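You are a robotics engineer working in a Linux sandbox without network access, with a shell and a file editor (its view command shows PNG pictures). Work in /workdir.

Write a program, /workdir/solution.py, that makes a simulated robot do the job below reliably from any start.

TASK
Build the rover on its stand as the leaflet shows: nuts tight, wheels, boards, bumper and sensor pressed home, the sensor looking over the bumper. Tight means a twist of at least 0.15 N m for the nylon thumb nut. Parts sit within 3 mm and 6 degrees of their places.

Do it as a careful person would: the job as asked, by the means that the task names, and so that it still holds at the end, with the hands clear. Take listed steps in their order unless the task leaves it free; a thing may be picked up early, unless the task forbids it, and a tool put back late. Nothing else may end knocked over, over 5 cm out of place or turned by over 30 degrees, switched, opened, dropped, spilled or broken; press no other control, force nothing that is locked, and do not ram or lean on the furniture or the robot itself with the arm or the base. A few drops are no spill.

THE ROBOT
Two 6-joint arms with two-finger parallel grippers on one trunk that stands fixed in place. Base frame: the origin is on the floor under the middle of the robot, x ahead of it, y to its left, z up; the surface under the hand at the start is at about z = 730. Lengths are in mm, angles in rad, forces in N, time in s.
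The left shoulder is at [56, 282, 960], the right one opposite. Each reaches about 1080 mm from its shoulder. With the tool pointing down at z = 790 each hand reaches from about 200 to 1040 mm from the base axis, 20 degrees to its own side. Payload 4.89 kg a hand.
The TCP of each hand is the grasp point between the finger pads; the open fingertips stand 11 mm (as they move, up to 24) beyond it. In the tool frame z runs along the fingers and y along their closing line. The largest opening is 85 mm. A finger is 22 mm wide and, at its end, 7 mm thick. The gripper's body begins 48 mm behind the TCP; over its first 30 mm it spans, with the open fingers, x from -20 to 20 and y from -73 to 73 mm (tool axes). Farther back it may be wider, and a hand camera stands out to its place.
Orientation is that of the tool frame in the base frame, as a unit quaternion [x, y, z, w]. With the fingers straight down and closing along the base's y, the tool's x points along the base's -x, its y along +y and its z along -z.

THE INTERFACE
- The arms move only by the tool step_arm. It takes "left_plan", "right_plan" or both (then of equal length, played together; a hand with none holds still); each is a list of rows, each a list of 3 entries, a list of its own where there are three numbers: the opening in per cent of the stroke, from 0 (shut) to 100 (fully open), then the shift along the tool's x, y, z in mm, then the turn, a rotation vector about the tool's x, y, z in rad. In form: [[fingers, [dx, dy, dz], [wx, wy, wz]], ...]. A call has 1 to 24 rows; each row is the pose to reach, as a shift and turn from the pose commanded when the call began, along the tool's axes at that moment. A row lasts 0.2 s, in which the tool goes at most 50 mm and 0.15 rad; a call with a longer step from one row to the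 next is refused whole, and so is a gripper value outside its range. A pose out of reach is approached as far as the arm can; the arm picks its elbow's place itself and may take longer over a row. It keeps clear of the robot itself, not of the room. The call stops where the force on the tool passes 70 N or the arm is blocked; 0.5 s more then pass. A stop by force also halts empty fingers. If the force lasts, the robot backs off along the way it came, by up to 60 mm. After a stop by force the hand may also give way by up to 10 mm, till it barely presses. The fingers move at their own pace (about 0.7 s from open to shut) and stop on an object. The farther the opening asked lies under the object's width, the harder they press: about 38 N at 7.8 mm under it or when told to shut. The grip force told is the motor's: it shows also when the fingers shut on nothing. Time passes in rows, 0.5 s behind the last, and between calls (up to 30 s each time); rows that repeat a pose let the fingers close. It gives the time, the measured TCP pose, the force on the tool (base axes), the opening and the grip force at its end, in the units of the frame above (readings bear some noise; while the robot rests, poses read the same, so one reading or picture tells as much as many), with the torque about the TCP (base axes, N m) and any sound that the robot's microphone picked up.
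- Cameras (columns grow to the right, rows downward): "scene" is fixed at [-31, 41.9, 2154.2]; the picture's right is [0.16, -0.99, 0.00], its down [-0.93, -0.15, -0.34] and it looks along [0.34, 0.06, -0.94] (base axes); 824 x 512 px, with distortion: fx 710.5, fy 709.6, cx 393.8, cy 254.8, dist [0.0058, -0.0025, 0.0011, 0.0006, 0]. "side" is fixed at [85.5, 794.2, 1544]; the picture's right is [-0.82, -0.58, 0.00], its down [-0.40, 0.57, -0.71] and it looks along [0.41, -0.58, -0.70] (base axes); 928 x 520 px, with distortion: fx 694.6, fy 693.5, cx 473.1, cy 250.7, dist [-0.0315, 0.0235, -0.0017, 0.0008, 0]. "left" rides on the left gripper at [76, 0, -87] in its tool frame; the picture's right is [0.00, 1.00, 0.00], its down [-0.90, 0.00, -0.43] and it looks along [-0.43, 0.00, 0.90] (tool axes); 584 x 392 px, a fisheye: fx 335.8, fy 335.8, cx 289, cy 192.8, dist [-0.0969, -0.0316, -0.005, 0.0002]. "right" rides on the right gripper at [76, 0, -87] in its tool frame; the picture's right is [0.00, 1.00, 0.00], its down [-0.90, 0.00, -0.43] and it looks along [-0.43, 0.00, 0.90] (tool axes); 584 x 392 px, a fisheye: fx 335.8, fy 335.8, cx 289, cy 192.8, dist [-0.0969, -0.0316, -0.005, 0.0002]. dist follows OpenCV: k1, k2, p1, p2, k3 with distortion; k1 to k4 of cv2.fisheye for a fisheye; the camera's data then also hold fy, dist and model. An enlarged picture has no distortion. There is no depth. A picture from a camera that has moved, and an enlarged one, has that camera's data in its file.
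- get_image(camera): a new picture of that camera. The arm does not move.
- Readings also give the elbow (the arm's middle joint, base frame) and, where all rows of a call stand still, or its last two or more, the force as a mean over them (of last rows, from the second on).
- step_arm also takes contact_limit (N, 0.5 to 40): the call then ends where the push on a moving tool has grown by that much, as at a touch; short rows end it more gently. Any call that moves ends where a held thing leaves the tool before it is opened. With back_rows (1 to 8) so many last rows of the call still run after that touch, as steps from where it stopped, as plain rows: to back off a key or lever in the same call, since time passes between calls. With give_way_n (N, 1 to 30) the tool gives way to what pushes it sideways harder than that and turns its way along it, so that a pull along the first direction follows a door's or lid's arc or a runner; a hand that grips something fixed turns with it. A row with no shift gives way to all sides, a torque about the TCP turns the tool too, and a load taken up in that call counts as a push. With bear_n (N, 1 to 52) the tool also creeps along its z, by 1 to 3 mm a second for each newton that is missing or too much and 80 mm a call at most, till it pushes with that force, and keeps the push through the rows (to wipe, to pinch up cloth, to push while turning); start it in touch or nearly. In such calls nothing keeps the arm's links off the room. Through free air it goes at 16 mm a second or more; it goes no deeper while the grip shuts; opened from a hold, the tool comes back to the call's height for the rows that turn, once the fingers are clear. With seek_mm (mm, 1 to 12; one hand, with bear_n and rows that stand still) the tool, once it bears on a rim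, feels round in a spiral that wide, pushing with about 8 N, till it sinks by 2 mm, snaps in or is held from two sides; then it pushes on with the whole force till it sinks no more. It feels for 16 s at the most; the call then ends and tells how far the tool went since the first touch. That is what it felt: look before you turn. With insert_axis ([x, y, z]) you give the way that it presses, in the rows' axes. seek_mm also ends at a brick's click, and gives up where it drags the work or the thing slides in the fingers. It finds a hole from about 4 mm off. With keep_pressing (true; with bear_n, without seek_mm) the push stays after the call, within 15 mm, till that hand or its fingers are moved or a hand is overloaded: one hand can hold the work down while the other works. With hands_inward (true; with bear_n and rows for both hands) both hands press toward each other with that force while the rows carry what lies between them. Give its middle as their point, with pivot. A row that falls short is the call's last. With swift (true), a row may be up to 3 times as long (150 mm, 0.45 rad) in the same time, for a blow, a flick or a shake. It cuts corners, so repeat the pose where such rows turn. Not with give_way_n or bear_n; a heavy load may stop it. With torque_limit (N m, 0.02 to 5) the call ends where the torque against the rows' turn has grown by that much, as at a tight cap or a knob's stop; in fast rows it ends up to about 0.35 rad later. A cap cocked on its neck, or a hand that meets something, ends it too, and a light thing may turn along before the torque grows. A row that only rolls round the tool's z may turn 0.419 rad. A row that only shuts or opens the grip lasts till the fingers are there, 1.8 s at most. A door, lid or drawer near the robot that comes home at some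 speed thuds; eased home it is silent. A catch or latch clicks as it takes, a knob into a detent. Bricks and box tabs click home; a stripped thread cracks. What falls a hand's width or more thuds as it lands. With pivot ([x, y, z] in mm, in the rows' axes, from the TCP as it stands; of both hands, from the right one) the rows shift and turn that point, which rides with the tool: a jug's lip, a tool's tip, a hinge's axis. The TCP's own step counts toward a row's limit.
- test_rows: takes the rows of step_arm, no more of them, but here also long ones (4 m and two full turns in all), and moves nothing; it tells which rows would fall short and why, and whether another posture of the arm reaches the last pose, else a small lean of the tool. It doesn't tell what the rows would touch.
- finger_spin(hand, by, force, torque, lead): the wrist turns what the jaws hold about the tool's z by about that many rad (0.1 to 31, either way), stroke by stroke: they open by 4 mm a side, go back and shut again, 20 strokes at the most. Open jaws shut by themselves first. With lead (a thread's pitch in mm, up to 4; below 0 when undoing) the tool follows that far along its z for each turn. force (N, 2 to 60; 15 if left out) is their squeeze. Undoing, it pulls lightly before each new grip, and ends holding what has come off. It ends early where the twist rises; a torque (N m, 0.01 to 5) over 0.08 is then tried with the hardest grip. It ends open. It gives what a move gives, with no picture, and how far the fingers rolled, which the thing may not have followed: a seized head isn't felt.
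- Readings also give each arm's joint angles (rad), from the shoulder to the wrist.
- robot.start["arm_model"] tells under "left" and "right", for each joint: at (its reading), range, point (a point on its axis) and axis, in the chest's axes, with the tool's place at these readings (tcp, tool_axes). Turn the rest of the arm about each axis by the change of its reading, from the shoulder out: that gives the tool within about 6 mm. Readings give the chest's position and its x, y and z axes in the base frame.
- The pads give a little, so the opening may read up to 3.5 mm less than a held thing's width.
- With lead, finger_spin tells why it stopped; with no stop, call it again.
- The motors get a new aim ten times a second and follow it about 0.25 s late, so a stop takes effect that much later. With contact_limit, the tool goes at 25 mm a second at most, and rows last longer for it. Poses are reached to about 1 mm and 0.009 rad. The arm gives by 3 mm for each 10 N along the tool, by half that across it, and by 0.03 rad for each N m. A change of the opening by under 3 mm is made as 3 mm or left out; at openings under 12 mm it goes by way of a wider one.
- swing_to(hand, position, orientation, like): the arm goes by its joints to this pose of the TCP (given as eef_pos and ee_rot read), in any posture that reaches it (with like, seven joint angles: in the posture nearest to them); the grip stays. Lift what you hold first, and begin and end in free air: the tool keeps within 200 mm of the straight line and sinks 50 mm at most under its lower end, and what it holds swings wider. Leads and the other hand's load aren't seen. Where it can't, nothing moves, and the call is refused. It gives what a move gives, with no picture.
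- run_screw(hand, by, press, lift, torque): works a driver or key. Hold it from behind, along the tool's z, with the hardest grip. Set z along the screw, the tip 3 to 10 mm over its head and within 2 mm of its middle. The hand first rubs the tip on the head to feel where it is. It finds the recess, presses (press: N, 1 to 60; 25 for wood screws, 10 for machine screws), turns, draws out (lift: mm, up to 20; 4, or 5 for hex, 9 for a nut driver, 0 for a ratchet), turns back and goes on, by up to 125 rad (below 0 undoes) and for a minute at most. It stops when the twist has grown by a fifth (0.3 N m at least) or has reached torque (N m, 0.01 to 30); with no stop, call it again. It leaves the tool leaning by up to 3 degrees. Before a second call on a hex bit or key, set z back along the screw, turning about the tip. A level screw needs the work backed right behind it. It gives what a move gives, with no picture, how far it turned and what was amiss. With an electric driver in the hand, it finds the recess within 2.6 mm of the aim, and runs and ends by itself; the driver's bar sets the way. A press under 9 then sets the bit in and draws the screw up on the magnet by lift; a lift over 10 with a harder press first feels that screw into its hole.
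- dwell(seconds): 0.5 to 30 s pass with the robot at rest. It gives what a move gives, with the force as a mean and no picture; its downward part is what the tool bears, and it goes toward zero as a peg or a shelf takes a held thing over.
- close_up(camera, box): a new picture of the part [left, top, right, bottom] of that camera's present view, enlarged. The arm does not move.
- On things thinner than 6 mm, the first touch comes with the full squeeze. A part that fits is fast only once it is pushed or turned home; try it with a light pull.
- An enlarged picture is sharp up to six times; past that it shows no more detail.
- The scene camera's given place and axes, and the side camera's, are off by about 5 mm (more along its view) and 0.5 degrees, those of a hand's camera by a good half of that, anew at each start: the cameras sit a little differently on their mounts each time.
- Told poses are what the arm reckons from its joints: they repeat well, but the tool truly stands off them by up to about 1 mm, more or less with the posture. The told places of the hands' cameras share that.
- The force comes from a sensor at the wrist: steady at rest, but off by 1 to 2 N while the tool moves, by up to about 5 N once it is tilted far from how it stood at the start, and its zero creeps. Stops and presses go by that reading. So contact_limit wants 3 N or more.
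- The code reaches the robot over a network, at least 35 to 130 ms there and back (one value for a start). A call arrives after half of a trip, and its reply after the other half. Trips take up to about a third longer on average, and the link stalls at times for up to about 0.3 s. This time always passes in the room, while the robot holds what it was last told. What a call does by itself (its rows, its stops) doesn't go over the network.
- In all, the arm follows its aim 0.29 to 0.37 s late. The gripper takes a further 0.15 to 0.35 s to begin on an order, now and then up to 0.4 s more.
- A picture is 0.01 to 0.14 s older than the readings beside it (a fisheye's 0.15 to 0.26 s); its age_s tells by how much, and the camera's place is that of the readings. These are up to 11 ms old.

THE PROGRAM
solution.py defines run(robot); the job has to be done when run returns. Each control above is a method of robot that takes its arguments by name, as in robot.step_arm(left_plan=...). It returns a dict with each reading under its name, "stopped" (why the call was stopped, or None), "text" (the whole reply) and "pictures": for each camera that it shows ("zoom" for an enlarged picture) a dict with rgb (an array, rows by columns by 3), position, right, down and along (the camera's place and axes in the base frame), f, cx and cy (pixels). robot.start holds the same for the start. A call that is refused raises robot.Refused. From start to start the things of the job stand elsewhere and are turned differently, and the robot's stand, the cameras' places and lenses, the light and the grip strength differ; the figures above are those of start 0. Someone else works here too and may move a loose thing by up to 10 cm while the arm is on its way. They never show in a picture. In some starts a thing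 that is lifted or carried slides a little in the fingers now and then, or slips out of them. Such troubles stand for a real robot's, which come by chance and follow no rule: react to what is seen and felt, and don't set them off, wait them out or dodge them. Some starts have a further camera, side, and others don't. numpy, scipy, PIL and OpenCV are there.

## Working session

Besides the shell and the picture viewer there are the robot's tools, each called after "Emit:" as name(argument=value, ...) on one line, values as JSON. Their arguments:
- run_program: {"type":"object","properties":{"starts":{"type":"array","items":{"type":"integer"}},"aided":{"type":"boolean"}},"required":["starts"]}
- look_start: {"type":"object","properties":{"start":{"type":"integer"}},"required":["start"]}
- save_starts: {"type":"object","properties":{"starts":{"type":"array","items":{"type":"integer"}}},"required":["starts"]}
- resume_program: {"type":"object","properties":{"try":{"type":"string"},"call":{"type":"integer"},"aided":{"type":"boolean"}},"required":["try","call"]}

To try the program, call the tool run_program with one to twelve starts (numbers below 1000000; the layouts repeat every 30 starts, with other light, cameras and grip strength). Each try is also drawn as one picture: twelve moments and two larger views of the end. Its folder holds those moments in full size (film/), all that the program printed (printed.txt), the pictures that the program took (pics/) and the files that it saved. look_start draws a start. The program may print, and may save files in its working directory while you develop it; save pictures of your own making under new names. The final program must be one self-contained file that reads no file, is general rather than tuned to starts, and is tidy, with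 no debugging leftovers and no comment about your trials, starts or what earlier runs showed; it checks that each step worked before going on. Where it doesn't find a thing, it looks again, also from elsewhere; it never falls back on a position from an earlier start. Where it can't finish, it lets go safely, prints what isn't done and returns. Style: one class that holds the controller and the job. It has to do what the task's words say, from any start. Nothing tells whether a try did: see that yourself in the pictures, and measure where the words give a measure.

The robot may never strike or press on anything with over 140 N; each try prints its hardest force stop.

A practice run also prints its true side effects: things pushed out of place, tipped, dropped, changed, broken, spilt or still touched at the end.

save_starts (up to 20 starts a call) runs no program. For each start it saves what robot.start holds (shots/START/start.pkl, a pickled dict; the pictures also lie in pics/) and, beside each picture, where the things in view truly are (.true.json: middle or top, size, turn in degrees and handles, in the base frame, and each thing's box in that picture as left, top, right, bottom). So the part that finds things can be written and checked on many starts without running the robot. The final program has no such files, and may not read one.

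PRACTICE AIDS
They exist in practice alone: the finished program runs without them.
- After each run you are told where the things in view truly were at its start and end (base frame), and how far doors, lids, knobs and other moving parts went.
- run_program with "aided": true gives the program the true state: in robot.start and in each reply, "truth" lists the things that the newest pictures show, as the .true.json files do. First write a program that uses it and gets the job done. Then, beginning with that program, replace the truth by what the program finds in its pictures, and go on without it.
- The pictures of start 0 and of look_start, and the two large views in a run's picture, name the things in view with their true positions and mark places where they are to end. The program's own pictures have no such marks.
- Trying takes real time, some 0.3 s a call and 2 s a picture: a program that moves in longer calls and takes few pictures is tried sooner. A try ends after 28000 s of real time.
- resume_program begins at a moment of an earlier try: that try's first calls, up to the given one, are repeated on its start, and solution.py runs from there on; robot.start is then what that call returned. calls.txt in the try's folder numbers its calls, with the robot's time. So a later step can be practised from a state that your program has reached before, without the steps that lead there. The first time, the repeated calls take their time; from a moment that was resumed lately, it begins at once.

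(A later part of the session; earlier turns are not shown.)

```bash
cd /workdir && cat src/f_grasp.py src/g_arms.py
```

```text
# ---------------------------------------------------------------- grasps and room for the hand

MAP_CORNER, MAP_SIZE = np.array([200, -800]), np.array([950, 1600])
STEEPEST = 62.0


def insecurity(held, aside, tip, mass):
    """How poor a hold is, from the points of the face that the pads cover (mm, across and along the fingers)."""
    middle = held.mean(0)
    spread = np.sqrt(held.var(0).sum())
    bite = tip - held[:, 1].min()
    return (0.5 * np.log(250 / min(len(held), 250)) + 0.5 * np.log(8 / min(spread, 8)) + np.log(7 / min(bite, 7))
            + np.linalg.norm((middle - mass) * [1, 0.3]) / 20 + abs(middle[0] - aside) / 15)


def grasps(part):
    """All fair ways to hold a kind of part: tool poses in its frame, widths, and how insecure each is."""
    if part.grasps is None:
        skin, found = surface(part.body.prisms, 2), []
        for way, ((axis, *limits), degrees) in enumerate(itertools.product(part.holds, range(0, 360, 15))):
            low, high = np.array(limits).T
            middle, width, y = (low + high) / 2, high[axis] - low[axis], np.eye(3)[axis]
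            z = turn(y, degrees) @ np.roll(y, 1)
            axes = np.column_stack([np.cross(y, z), y, z])
            grid = [[0] if i == axis else np.linspace(-half, half, int(2 * half) + 1)
                    for i, half in enumerate(high - middle)]
            face, mass = np.array(list(itertools.product(*grid))) @ axes[:, ::2], (part.body.middle - middle) @ axes[:, ::2]
            body = (skin - middle) @ axes
            for aside in (0, -5, 5, -10, 10, -16, 16, -22, 22)[:1 if part is WHEEL else 3 if part is NUT else None]:
                off = np.abs(body[:, 0] - aside)
                under = face[np.abs(face[:, 0] - aside) < 10]
                if len(under) < 20:
                    continue
                deepest = min(body[(off < 12.5) & (np.abs(body[:, 1]) > width / 2 + 1), 2].min(initial=np.inf) - 1,
                              body[off < 22, 2].min() + 36, under[:, 1].max() + 8)
                for tip in np.arange(under[:, 1].min() + 2.5, deepest, 1.5):
                    held = under[under[:, 1] < tip - 0.4]
                    if len(held) > 15:
                        tool = frame(middle + axes @ [aside, 0, tip - fingertip(width)], axes)
                        cost = insecurity(held, aside, tip, mass) + width / 150
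                        found += [(tool, width, cost, 2 * way), (tool @ frame(axes=turn(EZ, 180)), width, cost, 2 * way + 1)]
        tools, widths, costs, ways = map(np.array, zip(*found))
        fair = costs < costs.min() + (3.5 if part is BUMPER else 1.5)
        part.grasps = Record(tools=tools[fair], widths=widths[fair], costs=costs[fair] - costs.min(), ways=ways[fair])
    return part.grasps


def shortlist(part, awkwardness):
    """A few of the possible grasps from each direction: the best one and two that reach less deep or less straight."""
    options = grasps(part)
    order = np.argsort(options.costs + awkwardness)[:np.isfinite(awkwardness).sum()]
    groups = [order[options.ways[order] == way] for way in np.unique(options.ways[order])]
    return np.unique([group[int(share * len(group))] for group in groups for share in (0, 0.2, 0.6)]).astype(int)


def raise_map(heights, body, pose):
    """Enter a body's top into a map of heights, one cell a millimetre."""
    corners = place(pose, body.hull)
    low = np.clip(np.floor(corners[:, :2].min(0)).astype(int) - MAP_CORNER, 0, MAP_SIZE - 1)
    high = np.clip(np.ceil(corners[:, :2].max(0)).astype(int) - MAP_CORNER, 0, MAP_SIZE - 1) + 1
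    cells = np.stack(np.meshgrid(*map(np.arange, low, high), [0], indexing="ij"), -1).reshape(-1, 3)
    eye, back = np.r_[corners[:, :2].mean(0), 5e4], inverse(pose)
    points = cells + np.r_[MAP_CORNER, corners[:, 2].mean()]
    reach = cast(body, place(back, eye), place(back, points))[0]
    top = eye[2] + (points[:, 2] - eye[2]) * reach
    patch = heights[low[0]:high[0], low[1]:high[1]]
    patch[:] = np.maximum(patch, top.reshape(patch.shape))


def widened(heights, by):
    shape = cv2.MORPH_ELLIPSE if 1 < by < 10 else cv2.MORPH_RECT
    return cv2.dilate(heights, cv2.getStructuringElement(shape, (2 * by + 1, 2 * by + 1)))


def headroom(heights, points):
    """For each set of points, the least height of any of them over the map."""
    cells = np.clip((points[..., :2] - (MAP_CORNER - 0.5).astype(np.float32)).astype(np.int32), 0, MAP_SIZE - 1)
    return (points[..., 2] - heights[cells[..., 0], cells[..., 1]]).min(-1)


def cloud_headroom(heights, tools, cloud):
    """The headroom of points of the tool frame, at each tool pose."""
    chunks = np.array_split(tools.astype(np.float32), len(tools) // 100 + 1)
    return np.concatenate([headroom(heights, cloud @ c[:, :3, :3].transpose(0, 2, 1) + c[:, None, :3, 3])
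                           for c in chunks])


def strain(side, relief, tools, widths):
    """How awkward each tool pose is (infinite if it can't be taken), and the room beside the fingers there."""
    reach = posture(side, tools)
    costs = np.where((reach.margin > 0) & (tools[:, 2, 2] < -np.cos(np.radians(STEEPEST))),
                     2.5 * np.maximum(0, 0.4 - reach.margin), np.inf)
    costs[headroom(relief[60], reach.places) < 65] = np.inf
    rooms = np.zeros(len(tools))
    for width in np.unique(widths):
        fingers, palm = gripper_points(round(width))
        left = np.flatnonzero(np.isfinite(costs) & (widths == width))
        left = left[cloud_headroom(relief[1], tools[left], fingers[fingers[:, 2] > fingertip(width) - 1]) > 1]
        for room, above in ((1, 1.0), (2, 1.5), (4, 2.0)):
            left = left[cloud_headroom(relief[max(4, 2 * room)], tools[left], palm) > 6]
            left = left[cloud_headroom(relief[room], tools[left], fingers) > above]
            rooms[left] = room
    return costs + np.array([np.inf, 1.0, 0.35, 0, 0])[rooms.astype(int)], rooms


def way_up(tool):
    """The direction nearest to the vertical in which open fingers slide past what is between them."""
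    return unit(EZ - tool[2, 1] * tool[:3, 1])


def untwisted(part, pose, like):
    """The pose of a round part, turned about its own axis to come nearest to another pose."""
    return frame(pose[:3, 3], aligning(like[:3, 2], pose[:3, 2]) @ like[:3, :3]) if part.round else pose
# ---------------------------------------------------------------- the job

SEEN, TABLE_RIM = 0.45, 60
LOOK_HEIGHT, HOVER, TOUCH_DENT = 400.0, 40.0, 0.3
GIVE = 0.15  # mm that the arm yields to each newton across the tool; along it, twice that
NUT_TORQUE, NUT_PITCH, NUT_GRIP_HEIGHT = 0.23, 1.0, 10.5
MOST_TROUBLES = 10


class Trouble(Exception):
    """Something didn't go as planned; the step may be tried again."""


class GivingUp(Exception):
    """The job can't be finished."""


def thing_at(part, pose):
    return Record(part=part, pose=pose, match=0.0, fitted=False, stays=False, views=[])


def slot(part, host, origin, depth, lean, axes=np.eye(3), early=0.0, entered=3.0):
    """A place on the rover, in the frame of the part that takes it.

    The part goes in against that frame's z, `depth` mm deep; the hand may lean by `lean` degrees from that way.
    Where the fingers can't follow all the way, they let go `early` mm before it is home.
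    Within `entered` mm of home it is past the rim.
    """
    return Record(part=part, host=host, pose=frame(origin, axes), depth=depth, lean=lean, early=early, entered=entered,
                  snaps=part in (WHEEL, CONTROLLER, RECEIVER, DRIVER, SENSOR, BUMPER), thing=None)


def leaflet_steps(chassis):
    """The places of the parts, step by step as the leaflet shows them."""
    base = Record(thing=chassis)
    motors = [slot(MOTOR, base, (43 * s, 36 * t, 11), 10, 46, np.column_stack([s * EX, -s * t * EZ, t * EY]))
              for s in (1, -1) for t in (1, -1)]
    deck = slot(DECK, base, (0, 0, 26.3), 11.7, 16)
    servo = slot(SERVO, deck, (40, 0, 0), 13, 31, turn(EZ, -90))
    return [[slot(BATTERY, base, (0, 0, 0), 6.2, 31)],
            motors,
            [slot(WHEEL, motor, (21, 0, 23.2), 9.5, 46) for motor in motors],
            [deck],
            [slot(NUT, deck, (72 * s, 0, 0), 9.2, 1, entered=7.2) for s in (1, -1)],
            [slot(CONTROLLER, deck, (-4, 0, 0), 8.2, 16, turn(EZ, 90))],
            [slot(RECEIVER, deck, (-47, 31, 0), 8.2, 16, turn(EZ, 180))],
            [slot(DRIVER, deck, (-45, -30, 0), 8.2, 16, turn(EZ, 180))],
            [servo],
            [slot(SENSOR, servo, (0, 0, 27.6), 7.1, 31, turn(EZ, 90))],
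            [slot(BUMPER, base, (97, 0, 0), 9, 31, early=9.2, entered=8.3)]]


def goal_of(spot):
    return spot.host.thing.pose @ spot.pose


def push_of(spot):
    return -spot.host.thing.pose[:3, 2]


class RoverBuilder:
    """Drives the two arms and their cameras, and builds the rover."""

    def __init__(self, robot):
        self.robot, self.told, self.heard = robot, dict(robot.start), ""
        self.bench, self.chassis, self.things, self.steps, self.maps = None, None, [], [], {}
        self.lost, self.tumbled, self.false_leads = [], set(), []
        self.rover_in_doubt, self.upset, self.troubles = False, False, 0
        self.hands = {}
        for side in SIDES:
            hand = Record(side=side, lens=robot.start["pictures"][side], offset=np.zeros(3), eye=np.eye(4),
                          gain=np.ones(3, np.float32), fingers=100.0, load=None, grip=None, width=0.0, way_in=None,
                          idle_force=np.zeros(3))
            hand.aim = self.tool(hand)
            hand.mount = inverse(hand.aim) @ camera_pose(hand.lens)
            self.hands[side] = hand

    # ------------------------------------------------------------ moving the arms

    def ask(self, control, **arguments):
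        reply = getattr(self.robot, control)(**arguments)
        self.told.update(reply)
        self.heard += reply.get("heard") or ""
        return reply

    def tool(self, hand):
        axes = Rotation.from_quat(self.told[hand.side + "_ee_rot"]).as_matrix()
        return frame(self.told[hand.side + "_eef_pos"] + hand.offset, axes)

    def opening(self, hand):
        return self.told[hand.side + "_opening"]

    def holds(self, hand):
        """Whether the hand still has a load; one that has gone is noted as lost."""
        if hand.load and abs(self.opening(hand) - hand.width) > 0.4 * hand.width:
            self.lose(hand.load.part, place(self.tool(hand) @ hand.grip, hand.load.part.body.middle))
            hand.load = None
        return hand.load is not None

    def lose(self, part, point):
        """Note that a part has fallen near this point, and may lie any way."""
        self.lost.append((part, point))
        self.tumbled.add(part.name)

    def play(self, hand, poses, **options):
        """One call that takes the tool through these poses; gives why it was stopped, if it was."""
        rows = [[hand.fingers, step[:3, 3].tolist(), Rotation.from_matrix(step[:3, :3]).as_rotvec().tolist()]
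                for step in inverse(hand.aim) @ np.array(poses)]
        reply = self.ask("step_arm", **{hand.side + "_plan": rows}, **options)
        astray = apart(poses[-1], self.tool(hand)) > np.array([5, 3])
        hand.aim = self.tool(hand) if reply["stopped"] or "bear_n" in options or astray.any() else poses[-1]
        if reply["stopped"] and "as much as was asked" not in reply["stopped"] or astray.any() and not options: trace("STOP", str(reply["stopped"])[:110], np.array(apart(poses[-1], self.tool(hand))))  #dev
        if hand.load and "left the tool" in (reply["stopped"] or ""):
            self.ask("dwell", seconds=1.5)
            if not self.holds(hand):
                raise Trouble(f"the {self.lost[-1][0].name} slipped out of the fingers")
        return reply["stopped"]

    def glide(self, hand, target, stride=46.0, **options):
        """A straight move that starts and ends gently; gives why it was stopped, if it was."""
        start = hand.aim
        rows = max(apart(start, target)[0] / stride, route(hand.side, start, target, [1])[1] / 0.135)
        legs = int(rows // 19) + 1
        count = int(np.ceil(rows / legs)) + 2 + (rows > 0.3)
        pace = np.minimum(3, np.minimum(np.arange(count), np.arange(count)[::-1]) + 1)
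        for leg in range(legs):
            stopped = self.play(hand, route(hand.side, start, target, (leg + np.cumsum(pace) / pace.sum()) / legs)[0],
                                **options)
            if stopped:
                return stopped
        return None

    def move(self, hand, *targets, **options):
        for target in targets:
            if max(apart(hand.aim, target)) > 0.05:
                stopped = self.glide(hand, target, **options)
                if stopped:
                    raise Trouble(f"the {hand.side} arm was stopped ({stopped})")

    def settle(self, hand):
        """Wait till the arm is at rest."""
        self.ask("dwell", seconds=0.5)
        if np.any(apart(hand.aim, self.tool(hand)) > np.array([1.2, 0.7])):
            hand.aim = self.tool(hand)

    def set_fingers(self, hand, opening):
        hand.fingers = float(np.clip(100 * opening / STROKE, 0, 100))
        self.play(hand, [hand.aim] * 2)

    def lift_needed(self, hand, path):
        """How far a path of tool poses has to be raised to pass well over everything."""
        relief = self.relief()
        cloud = np.vstack([*gripper_points(round(self.opening(hand))), *gripper_points(round(hand.fingers * STROKE / 100))])
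        if hand.load:
            cloud = np.vstack([cloud, place(hand.grip, surface(hand.load.part.body.prisms, 6))])
        return max(12 - cloud_headroom(relief[8], path, cloud[::2].astype(np.float32)).min(),
                   70 - headroom(relief[60], posture(hand.side, path).places).min())

    def has_room(self, hand, tool):
        """Whether the hand, as far open as it is, can stand at this pose without touching anything."""
        cloud = np.vstack([surface(finger_prisms(self.opening(hand), more=-0.5), 3), gripper_points(round(self.opening(hand)))[1]])
        return headroom(self.relief()[0], place(tool, cloud)) > 0 and posture(hand.side, tool[None]).margin[0] > -0.15

    def other(self, hand):
        return self.hands["left" if hand.side == "right" else "right"]

    def travel(self, hand, target, alone=True):
        """Take the hand to a pose over all that stands on the table; if `alone`, the other arm makes way first."""
        def through(*poses):
            return np.vstack([route(hand.side, a, b, np.linspace(0, 1, 25 + int(apart(a, b)[0] / 10)))[0]
                              for a, b in zip(poses, poses[1:])])

        def raised(pose, z):
            return shifted(pose, EZ * max(0, z - pose[2, 3]))

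        if alone:
            self.park(self.other(hand))
        between = frame((hand.aim[:3, 3] + target[:3, 3]) / 2, DOWN)
        for stops in ([hand.aim, target], [hand.aim, between, target]):
            if self.lift_needed(hand, through(*stops)) > 0:
                height = self.lift_needed(hand, through(*[shifted(p, -EZ * p[2, 3]) for p in stops]))
                stops = [hand.aim] + [raised(p, height) for p in stops] + [target]
            if posture(hand.side, through(*stops)).margin.min() > -0.05:
                break
        self.move(hand, *stops[1:])

    def park(self, hand):
        """Draw an arm back to its own side."""
        rest = frame((430, 480 * SIDES[hand.side], TABLE + LOOK_HEIGHT), DOWN)
        if apart(hand.aim, rest)[0] > 20:
            height = max(hand.aim[2, 3], TABLE + 200)
            if self.bench is not None:
                path = route(hand.side, hand.aim, rest, np.linspace(0, 1, 80))[0]
                path[:, 2, 3] = 0
                height = max(hand.aim[2, 3], self.lift_needed(hand, path))
            self.move(hand, shifted(hand.aim, EZ * (height - hand.aim[2, 3])),
                      shifted(rest, EZ * max(0, height - rest[2, 3])), rest)
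```

```bash
cd /workdir && cat src/h_look.py src/i_scan.py
```

```text
    # ------------------------------------------------------------ looking

    def look(self, hand, point, half):
        """An enlarged picture from the hand's camera, `half` mm to each side of a point."""
        tool = self.tool(hand)
        local = place(inverse(tool @ hand.eye @ hand.mount), point)
        left, right = (lens_pixel(hand.lens, (local + EX * side * half) / local[2]) for side in (-1, 1))
        rows, columns = hand.lens["rgb"].shape[:2]
        row = int(np.clip((left[1] + right[1]) / 2, 8, rows - 8))
        box = [int(np.clip(left[0], 0, columns - 40)), row - 8, int(np.clip(right[0], 40, columns)), row + 8]
        picture = self.ask("close_up", camera=hand.side, box=box)["pictures"]["zoom"]
        view = Record(rgb=picture["rgb"], f=picture["f"], centre=np.array([picture["cx"], picture["cy"]]), tool=tool,
                      pose=tool @ hand.eye @ inverse(tool) @ shifted(camera_pose(picture), hand.offset),
                      smooth=cv2.GaussianBlur(picture["rgb"], (0, 0), 0.8).astype(np.float32),
                      own=[(gripper(round(self.opening(h))), self.tool(h)) for h in self.hands.values()],
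                      gain=hand.gain)
        view.shades = shade_of(view)
        return view

    def go_to_see(self, hand, point, toward, distance, yaws=range(0, 360, 30)):
        """Bring the camera to look at a point from this direction, or from as near to it as there is room."""
        clear_of_fingers = turn(EY, -12) @ EZ
        for farther, upright in ((0, 0), (50, 0), (0, 1), (80, 1), (200, 4)):
            way = unit(unit(toward) + upright * EZ)
            axes = [aligning(axes @ clear_of_fingers, -way) @ axes for axes in (turn(EZ, a) @ DOWN for a in yaws)]
            tools = np.array([frame(point + (distance + farther) * way - a @ hand.mount[:3, 3], a) for a in axes])
            costs = strain(hand.side, self.relief(), tools, np.full(len(tools), STROKE))[0]
            costs += [apart(tool, hand.aim)[1] / 200 + apart(tool, frame(axes=DOWN))[1] / 200 for tool in tools]
            for i in np.argsort(costs)[:min(4, np.isfinite(costs).sum())]:
                if self.lift_needed(hand, tools[i:i + 1]) < -10:
                    hand.fingers = hand.fingers if hand.load else 100.0
                    self.travel(hand, tools[i])
                    return self.settle(hand)
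        raise Trouble(f"the {hand.side} camera can't be brought over {np.round(point)}")

    def find_mat(self, hand, y):
        """A first guess at the chassis's pose, from the green mat seen from high up; None if it doesn't show whole."""
        self.move(hand, frame((600, y, TABLE + LOOK_HEIGHT + 20), DOWN))
        self.settle(hand)
        view = self.look(hand, place(self.tool(hand) @ hand.mount, (0, -120, 400)), 430)
        mask = cv2.morphologyEx(mat_pixels(view).astype(np.uint8), cv2.MORPH_OPEN, np.ones((5, 5)))
        _, labels, stats, _ = cv2.connectedComponentsWithStats(mask)
        areas = stats[1:, cv2.CC_STAT_AREA]
        pixels = np.argwhere(np.isin(labels, 1 + np.flatnonzero(areas > 0.2 * areas.max(initial=0))))[:, ::-1]
        if len(pixels) < 1000:
            return None
        points = on_level(view, pixels, TABLE + MAT_THICKNESS)[:, :2]
        middle, size, degrees = cv2.minAreaRect(points.astype(np.float32))
        trace("mat", np.round(middle), np.round(size), degrees)  #dev
        if np.any(np.abs(np.sort(size) - (MAT_HIGH - MAT_LOW)) > 45):
            return None
        yaw = (degrees + 90 * (size[0] > size[1]) + 90) % 180 + 90
        return frame((*middle, TABLE + MAT_THICKNESS + STAND_HEIGHT), turn(EZ, yaw)) @ frame((*-(MAT_LOW + MAT_HIGH) / 2, 0))

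    def adjust_camera(self, hand, views, pose, reaches, spread=FREE, height=None):
        """Correct the camera's mounting, and the views, so that all show the chassis at one pose; gives that pose."""
        sightings = [fit(CHASSIS.body, pose, [view], reaches, spread=spread) for view in views]
        shares = np.array([edge_share(CHASSIS.body, seen, [view]) for seen, view in zip(sightings, views)])
        if shares.max() < 0.4:
            raise Trouble("the chassis doesn't show where the mat has it")
        eye, pose = hand_eye([view.tool for view in views], sightings, (shares / shares.max()) ** 4, height)
        trace("cal", shares, show(np.eye(4), eye), pose[:3, 3], np.array([apart(pose, v.tool @ eye @ inverse(v.tool) @ s)[0] for v, s in zip(views, sightings)]))  #dev
        hand.eye = eye @ hand.eye
        for view in views:
            view.pose = view.tool @ eye @ inverse(view.tool) @ view.pose
        return pose

    def calibrate(self, hand):
        """Learn how the hand's camera sits, from views of the chassis and a touch on it; gives the chassis's pose."""
        side, body, views = SIDES[hand.side], CHASSIS.body, []
        for (x, y), distance, yaw in (((-0.2, 0.1), 340, 0), ((-0.1, -0.45), 270, 60), ((-0.3, 0.3), 260, 130),
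                                      ((-0.55, 0), 270, 0), ((0, 0.6), 270, -60), ((0.25, 0.1), 280, -130)):
            self.go_to_see(hand, self.bench[:3, 3], (x, side * y, 1), distance, side * (yaw + np.array([0, -20, 20])))
            views.append(self.look(hand, self.bench[:3, 3], 145))
        mat = np.vstack([view.smooth[mat_pixels(view)][::9] for view in views])
        hand.gain = (PAINTS["mat"][:3] / np.median(mat, 0)).astype(np.float32)
        starts = [fit(body, self.bench @ frame((x, y, 0)), views[:1], (5, 3, 2, 1), spread=LEVEL)
                  for x in (-9, 0, 9) for y in (-9, 0, 9)]
        pose = max(starts, key=lambda start: edge_share(body, start, views[:1]))
        for reaches in ((5, 4, 3, 2, 1.5, 1), (4, 3, 2, 1.5, 1), (2, 1.5, 1, 0.7)):
            pose = self.adjust_camera(hand, views, pose, reaches, LEVEL)
        pose = self.adjust_camera(hand, views, pose, (1.5, 1, 0.7, 0.5))

        tips = frame(pose[:3, 3] + EZ * fingertip(0), pose[:3, :3] @ turn(EZ, 180) @ DOWN)
        hand.fingers = 0.0
        self.travel(hand, shifted(tips, 50 * EZ))
        self.move(hand, shifted(tips, 5 * EZ))
        if not self.glide(hand, shifted(tips, -6 * EZ), 1.5, contact_limit=4):
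            raise Trouble("the fingers didn't meet the chassis")
        self.settle(hand)
        height = self.tool(hand)[2, 3] - fingertip(0) + TOUCH_DENT
        self.move(hand, shifted(tips, 50 * EZ))
        return self.adjust_camera(hand, views, pose, (0.7, 0.5), height=height)

    def sweep(self, hand, shift=(0, 0), toward=(-0.2, 0, 1)):
        """Pictures that cover the half of the mat on this hand's side, and the table around it."""
        views = []
        for y in (75, 230, 380):
            middle = place(self.bench, ((MAT_LOW + MAT_HIGH)[0] / 2 + shift[0], -SIDES[hand.side] * (y + shift[1]), -STAND_HEIGHT))
            self.go_to_see(hand, middle, toward, 440, [0])
            views += [self.look(hand, middle + x * EX, 170) for x in (-100, 100)]
        return views

    def locate(self):
        """Find the mat, and by it the chassis."""
        left, right = self.hands["left"], self.hands["right"]
        for hand in (left, right):
            self.move(hand, shifted(hand.aim, EZ * (TABLE + LOOK_HEIGHT - hand.aim[2, 3])))
        self.park(right)
        for y in (20, -60, 100):
            self.bench = self.find_mat(left, y + 9 * self.troubles)
            if self.bench is not None:
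                self.chassis = thing_at(CHASSIS, self.bench)
                self.chassis.fitted, self.things = True, [self.chassis]
                return
        raise Trouble("the mat wasn't found")

    def survey(self):
        """Calibrate both cameras on the chassis, and find the loose parts."""
        left, right = self.hands["left"], self.hands["right"]
        self.bench = self.chassis.pose = self.calibrate(left)
        views = self.sweep(left)
        disagreement = self.bench[:3, 3] - self.calibrate(right)[:3, 3]
        right.offset, right.aim = right.offset + disagreement, shifted(right.aim, disagreement)
        self.scan(views + self.sweep(right))
        self.steps = leaflet_steps(self.chassis)

    def take_stock(self):
        """Look again, from elsewhere, if any part is missing, so that no hand runs into one unseen."""
        for hand in reversed(self.hands.values()):
            if any(self.missing(part) for part in LOOSE):
                self.scan(self.sweep(hand, (30, 30), (-0.45, 0.2 * SIDES[hand.side], 1)))
        trace("stock", [(p.name, self.missing(p)) for p in LOOSE if self.missing(p)], [(t.part.name[:3], round(float(t.match), 2)) for t in self.things if t.match < 0.6])  #dev

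    def landmark(self):
        """The largest part of the rover that shows from above."""
        return [thing for thing in self.things if thing.fitted and thing.part in (CHASSIS, DECK)][-1]

    def sight_rover(self, views, host=None, more=()):
        """Find the rover anew from close by, and on it the part that is to take the next one."""
        mark = self.landmark()
        others = self.bodies(but=mark) + list(more)
        pose = fit(mark.part.body, mark.pose, views, (4, 2.5, 1.5, 1, 0.7, 0.5), others, ON_STAND)
        trace("rover", edge_share(mark.part.body, pose, views, others), show(mark.pose, pose))  #dev
        self.rover_in_doubt = edge_share(mark.part.body, pose, views, others) < 0.8 * SEEN
        if self.rover_in_doubt:
            raise Trouble("the rover isn't where it was")
        self.shift_rover(pose)
        if host is not None and host is not mark:
            pose = fit(host.part.body, host.pose, views, (1, 0.7, 0.5, 0.4), self.bodies(but=host) + list(more), ON_ROVER)
            trace("host", edge_share(host.part.body, pose, views, self.bodies(host) + list(more)), show(host.pose, pose))  #dev
            host.pose = pose

    def shift_rover(self, pose):
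        """Note that the landmark stands at this pose, and all that is fitted with it."""
        change = pose @ inverse(self.landmark().pose)
        for thing in self.things:
            if thing.fitted:
                thing.pose = change @ thing.pose

    def find_rover(self, hand):
        """Seek the rover from high up, in case it has been pushed."""
        mark = self.landmark()
        part, middle = mark.part, middle_of(mark)
        self.go_to_see(hand, middle, (-0.2, 0, 1), 400)
        view = self.look(hand, middle, 240)
        attitudes = np.array([turn(EZ, yaw) @ mark.pose[:3, :3] for yaw in range(-32, 33, 4)])
        poses = [mark.pose] + [pose for x, y in itertools.product(range(-90, 91, 45), repeat=2) for pose in
                               search(part, view, np.r_[middle[:2] + (x, y), lowest(part, mark.pose)], attitudes, 1)]
        poses = [fit(part.body, pose, [view], (5, 4, 3, 2, 1.5, 1), spread=RESTING) for pose in poses]
        self.shift_rover(max(poses, key=lambda pose: edge_share(part.body, pose, [view], within=1)))
        self.go_to_see(hand, middle_of(mark), (-0.2, 0, 1), 280)
        self.sight_rover([self.look(hand, middle_of(mark), 135)])
    # ------------------------------------------------------------ keeping track of the loose parts

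    def ground(self, points):
        """The height of the mat or the table under these points."""
        local = place(inverse(self.bench), points)[..., :2]
        on_mat = np.all((local > MAT_LOW) & (local < MAT_HIGH), -1)
        return self.bench[2, 3] - STAND_HEIGHT - MAT_THICKNESS * ~on_mat

    def sunk(self, thing):
        """How deep a thing's pose reaches into the mat or the table."""
        corners = place(thing.pose, thing.part.body.hull)
        return np.max(self.ground(corners) - corners[:, 2])

    def bodies(self, but=None):
        """All that is known to stand on the table, as solids with their poses."""
        return [(LEAFLET, self.bench)] + [(t.part.body, t.pose) for t in self.things if t is not but]

    def relief(self, but=None):
        """Maps of the heights of all that stands on the table, widened by various margins."""
        bodies = self.bodies(but)
        key = b"".join(pose.tobytes() for _, pose in bodies)
        if key not in self.maps:
            heights = np.full(MAP_SIZE, self.bench[2, 3] - STAND_HEIGHT - MAT_THICKNESS, np.float32)
            for body, pose in bodies + [(MAT, self.bench)]:
                raise_map(heights, body, pose)
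            self.maps = dict(list(self.maps.items())[-1:])
            self.maps[key] = {by: widened(heights, by) for by in (0, 1, 2, 4, 8, 60)}
        return self.maps[key]

    def slopes_at(self, part, spot):
        """The directions in which a part at this spot may lean down from an edge of the mat."""
        local = place(inverse(self.bench), spot)
        return [sign * self.bench[:3, axis] for axis in (0, 1) for sign, edge in ((-1, MAT_LOW), (1, MAT_HIGH))
                if -9 < sign * (local[axis] - edge[axis]) < part.body.radius + 9]

    def attitudes(self, part, spot, any_way):
        """The ways a part may lie at a spot."""
        yaws = [turn(EZ, a) for a in np.arange(0, 360, 7.5)]
        slopes = self.slopes_at(part, spot)
        if part.round:
            ups = list(sphere(200)) if slopes or any_way else [yaw[:, 0] for yaw in yaws]
            return np.array([aligning(EZ, up) for up in [EZ, -EZ] + ups])
        if any_way:
            return np.array([yaw @ aligning(up, EZ) for up in sphere(70) for yaw in yaws[::2]])
        return np.array([yaw @ rest for rest in part.rests for yaw in yaws]
                        + [turn(np.cross(EZ, slope), lean) @ yaw
                           for slope in slopes for lean in (14, 28, 42, 56) for yaw in yaws])

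    def refit(self, thing, views, reaches=(2.5, 1.5, 1, 0.7)):
        """Fit a loose thing to the pictures, resting flat if it seems to; gives how well it matches."""
        part, others = thing.part, self.bodies(but=thing)
        pose = fit(part.body, thing.pose, views, reaches, others, LYING)
        options = [(match(part, pose, views, others), pose)]
        flat, lean = levelled(part, pose)
        if lean < 25 and lowest(part, flat) < self.bench[2, 3] - STAND_HEIGHT + 9:
            middle = place(flat, part.body.middle)
            sight = middle - views[0].pose[:3, 3]
            flat = shifted(flat, sight / sight[2] * (self.ground(middle) - lowest(part, flat)))
            flat = fit(part.body, flat, views, (1.5, 1, 0.7), others, RESTING)
            likelier = 0.03 if self.slopes_at(part, middle) else 0.1
            options.append((match(part, flat, views, others) * (1 + likelier + 0.03 * (flat[2, 2] > 0.9)), flat))
        thing.match, thing.pose = max(options, key=lambda option: option[0])
        return thing.match

    def behind(self, view, pixel):
        """The point of the rover, or else of the mat or the table, that lies behind a pixel."""
        eye, mat = view.pose[:3, 3], self.bench[2, 3] - STAND_HEIGHT
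        spot = on_level(view, pixel, self.ground(on_level(view, pixel, mat + 10)))
        reaches = [cast(thing.part.body, place(inverse(thing.pose), eye), place(inverse(thing.pose), [spot]))[0][0]
                   for thing in self.things if thing.fitted]
        return eye + min(1, *reaches) * (spot - eye)

    def sightings(self, part, view, any_way):
        """All parts of a kind that one picture shows where nothing is known to be; if `any_way`, on the rover too."""
        rows, columns = np.indices(view.shades.shape)
        mat, margin = self.bench[2, 3] - STAND_HEIGHT, 350 if any_way else 130
        local = place(inverse(self.bench), on_level(view, np.dstack([columns, rows])[::4, ::4], mat))[..., :2]
        near = np.all((local > MAT_LOW - margin) & (local < MAT_HIGH + [TABLE_RIM, margin]), -1)
        rover, loose = ([(t.part.body, t.pose) for t in self.things if t.fitted == fitted] for fitted in (True, False))
        allowed = cv2.resize(near.astype(np.uint8), view.shades.shape[::-1]) > 0
        allowed &= ~covered(view, [(LEAFLET, self.bench)] + loose + view.own)
        allowed &= ~covered(view, rover, part.body.prisms[0][0] if any_way else None)
        found = []
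        for pixel in seeds(part, view, allowed, view.f / (view.pose[2, 3] - mat)):
            spot = self.behind(view, pixel)
            levels = spot[2] + np.array([0, -12, 12] if spot[2] > mat + 1 else [0])
            tries = [thing_at(part, pose) for level in levels for pose in
                     search(part, view, on_level(view, pixel, level), self.attitudes(part, spot, any_way))]
            tries = [t for t in tries if in_view(view, place(t.pose, part.body.hull), 0).mean() > 0.85]
            if tries:
                best = max(tries, key=lambda thing: self.refit(thing, [view]))
                doubts = sum(kind is part and np.linalg.norm(point - middle_of(best)) < 15 for kind, point in self.false_leads)
                if best.match > SEEN + 0.06 * doubts:
                    found.append(best)
        return found

    def missing(self, part):
        held = sum(hand.load is not None and hand.load.part is part for hand in self.hands.values())
        return part.count - held - sum(thing.part is part for thing in self.things)

    def scan(self, views):
        """Search the pictures for the parts whose places are not known."""
        for part in LOOSE:
            if self.missing(part):
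                found = [thing for view in views for thing in self.sightings(part, view, part.name in self.tumbled)]
                for thing in sorted(found, key=lambda thing: -thing.match):
                    if self.missing(part) and not any(overlap(thing, other) for other in self.things):
                        self.things.append(thing)
                        if self.steps: trace("found", part.name, thing.match, middle_of(thing), "up", thing.pose[2, :3])  #dev

    def forget(self, thing):
        self.things = [other for other in self.things if other is not thing]

    def knows(self, thing):
        return any(other is thing for other in self.things)

    def review(self, views):
        """Check the loose things that these pictures should show, and seek those that aren't where they were."""
        for thing in [thing for thing in self.things if not thing.fitted]:
            points, others = place(thing.pose, thing.part.body.hull), self.bodies(but=thing)
            showing = [view for view in views if in_view(view, points).all()
                       and hidden(view, points, others + view.own).mean() < 0.3]
            if showing:
                check = thing_at(thing.part, thing.pose)
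                self.forget(thing)
                if self.refit(check, showing[:1]) > 0.8 * SEEN:
                    if apart(check.pose, thing.pose)[0] > 3:
                        thing.pose, thing.views = check.pose, []
                    self.things.append(thing)
                else:
                    trace("gone", thing.part.name, check.match)  #dev
                    self.lost.append((thing.part, middle_of(thing)))
        self.scan(views)

    def nearer_hand(self, point):
        return self.hands["left" if point[1] > self.bench[1, 3] else "right"]

    def inspect(self, thing, hand):
        """Look closely at a loose thing and at what lies around it; from two sides unless it plainly lies flat."""
        part, middle = thing.part, middle_of(thing)
        self.go_to_see(hand, middle, (-0.25, 0, 1), 290)
        self.review([self.look(hand, middle, 150)])
        if not self.knows(thing):
            raise Trouble(f"the {part.name} has been moved")
        thing.views, middle = [], middle_of(thing)
        if (part in (NUT, SERVO) or part.name in self.tumbled or self.slopes_at(part, middle)
                or levelled(part, thing.pose)[1] > 2):
            across = thing.pose[:3, 1] if part is SERVO and abs(thing.pose[2, 1]) < 0.7 else EY
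            for side in (1, -1):
                self.go_to_see(hand, middle, EZ - 0.1 * EX + 0.45 * side * unit(across * [1, 1, 0]), 210)
                thing.views.append(self.look(hand, middle, part.body.radius + 22))
            self.reconsider(thing)

    def reconsider(self, thing):
        """Fit a thing to its close views afresh, in each attitude that one of them suggests."""
        def evidence(guess):
            length = edge_lengths(part.body, guess.pose, views, self.bodies())[1]
            return (guess.match - 0.3 - 0.03 * max(0, self.sunk(guess) - 2)) * length

        part, views, middle = thing.part, thing.views, middle_of(thing)
        self.forget(thing)
        level = lowest(part, thing.pose) if lowest(part, thing.pose) > self.ground(middle) + 8 else self.ground(middle)
        attitudes = self.attitudes(part, middle, part.name in self.tumbled)
        pivot = frame(part.body.middle)
        poses = [thing.pose] + [thing.pose @ pivot @ frame(axes=turn(axis, 180)) @ inverse(pivot) for axis in (EX, EZ)]
        for view in views:
            poses += search(part, view, on_level(view, project(view, middle), level), attitudes, 3)
        tries = [thing_at(part, pose) for pose in poses]
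        likeliest = max(self.refit(guess, views, (4, 3, 2, 1.5, 1, 0.7, 0.5)) for guess in tries)
        best = max(tries, key=evidence)
        trace("reconsider", part.name, np.array([t.match for t in tries]), np.round([evidence(t) for t in tries]), show(thing.pose, best.pose), "tilt", angle(best.pose[:3, 2], EZ))  #dev
        if likeliest < SEEN:
            self.false_leads.append((part, middle))
            self.lost.append((part, middle))
            raise Trouble(f"what looked like the {part.name} is something else")
        thing.pose, thing.match = shifted(best.pose, EZ * np.clip(self.sunk(best), 0, 1.5)), best.match
        self.things.append(thing)

    def track_down(self):
        """Look for a part that has gone astray: around where it was last, from several sides, then on that side."""
        part, point = self.lost.pop()
        hand = self.nearer_hand(point)
        point = np.r_[point[:2], self.ground(point) + 10]
        for toward, distance in (((-0.2, 0, 1), 330), ((-0.1, 0.5, 1), 330), ((-0.1, -0.5, 1), 330), ((-0.5, 0, 1), 400)):
            if self.missing(part):
                self.go_to_see(hand, point, toward, distance)
                self.review([self.look(hand, point, 0.48 * distance)])
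        if self.missing(part):
            self.review(self.sweep(hand))

    def seek(self, part):
        """Go over the table again, each time from elsewhere, till a loose part of this kind is known."""
        for shift, toward in (((0, -40), (-0.2, 0, 1)), ((40, 60), (-0.4, 0.3, 1)), ((-20, -90), (0, -0.3, 1)),
                              ((20, 170), (-0.3, 0, 1))):
            for hand in sorted(self.hands.values(), key=lambda hand: -hand.aim[0, 3]):
                if self.loose(part):
                    return
                self.review(self.sweep(hand, shift, toward))
            if not self.loose(part):
                self.tumbled.add(part.name)
        if not self.loose(part):
            raise GivingUp(f"the {part.name} is nowhere to be seen")

    def loose(self, part):
        return [thing for thing in self.things if thing.part is part and not thing.fitted]
```

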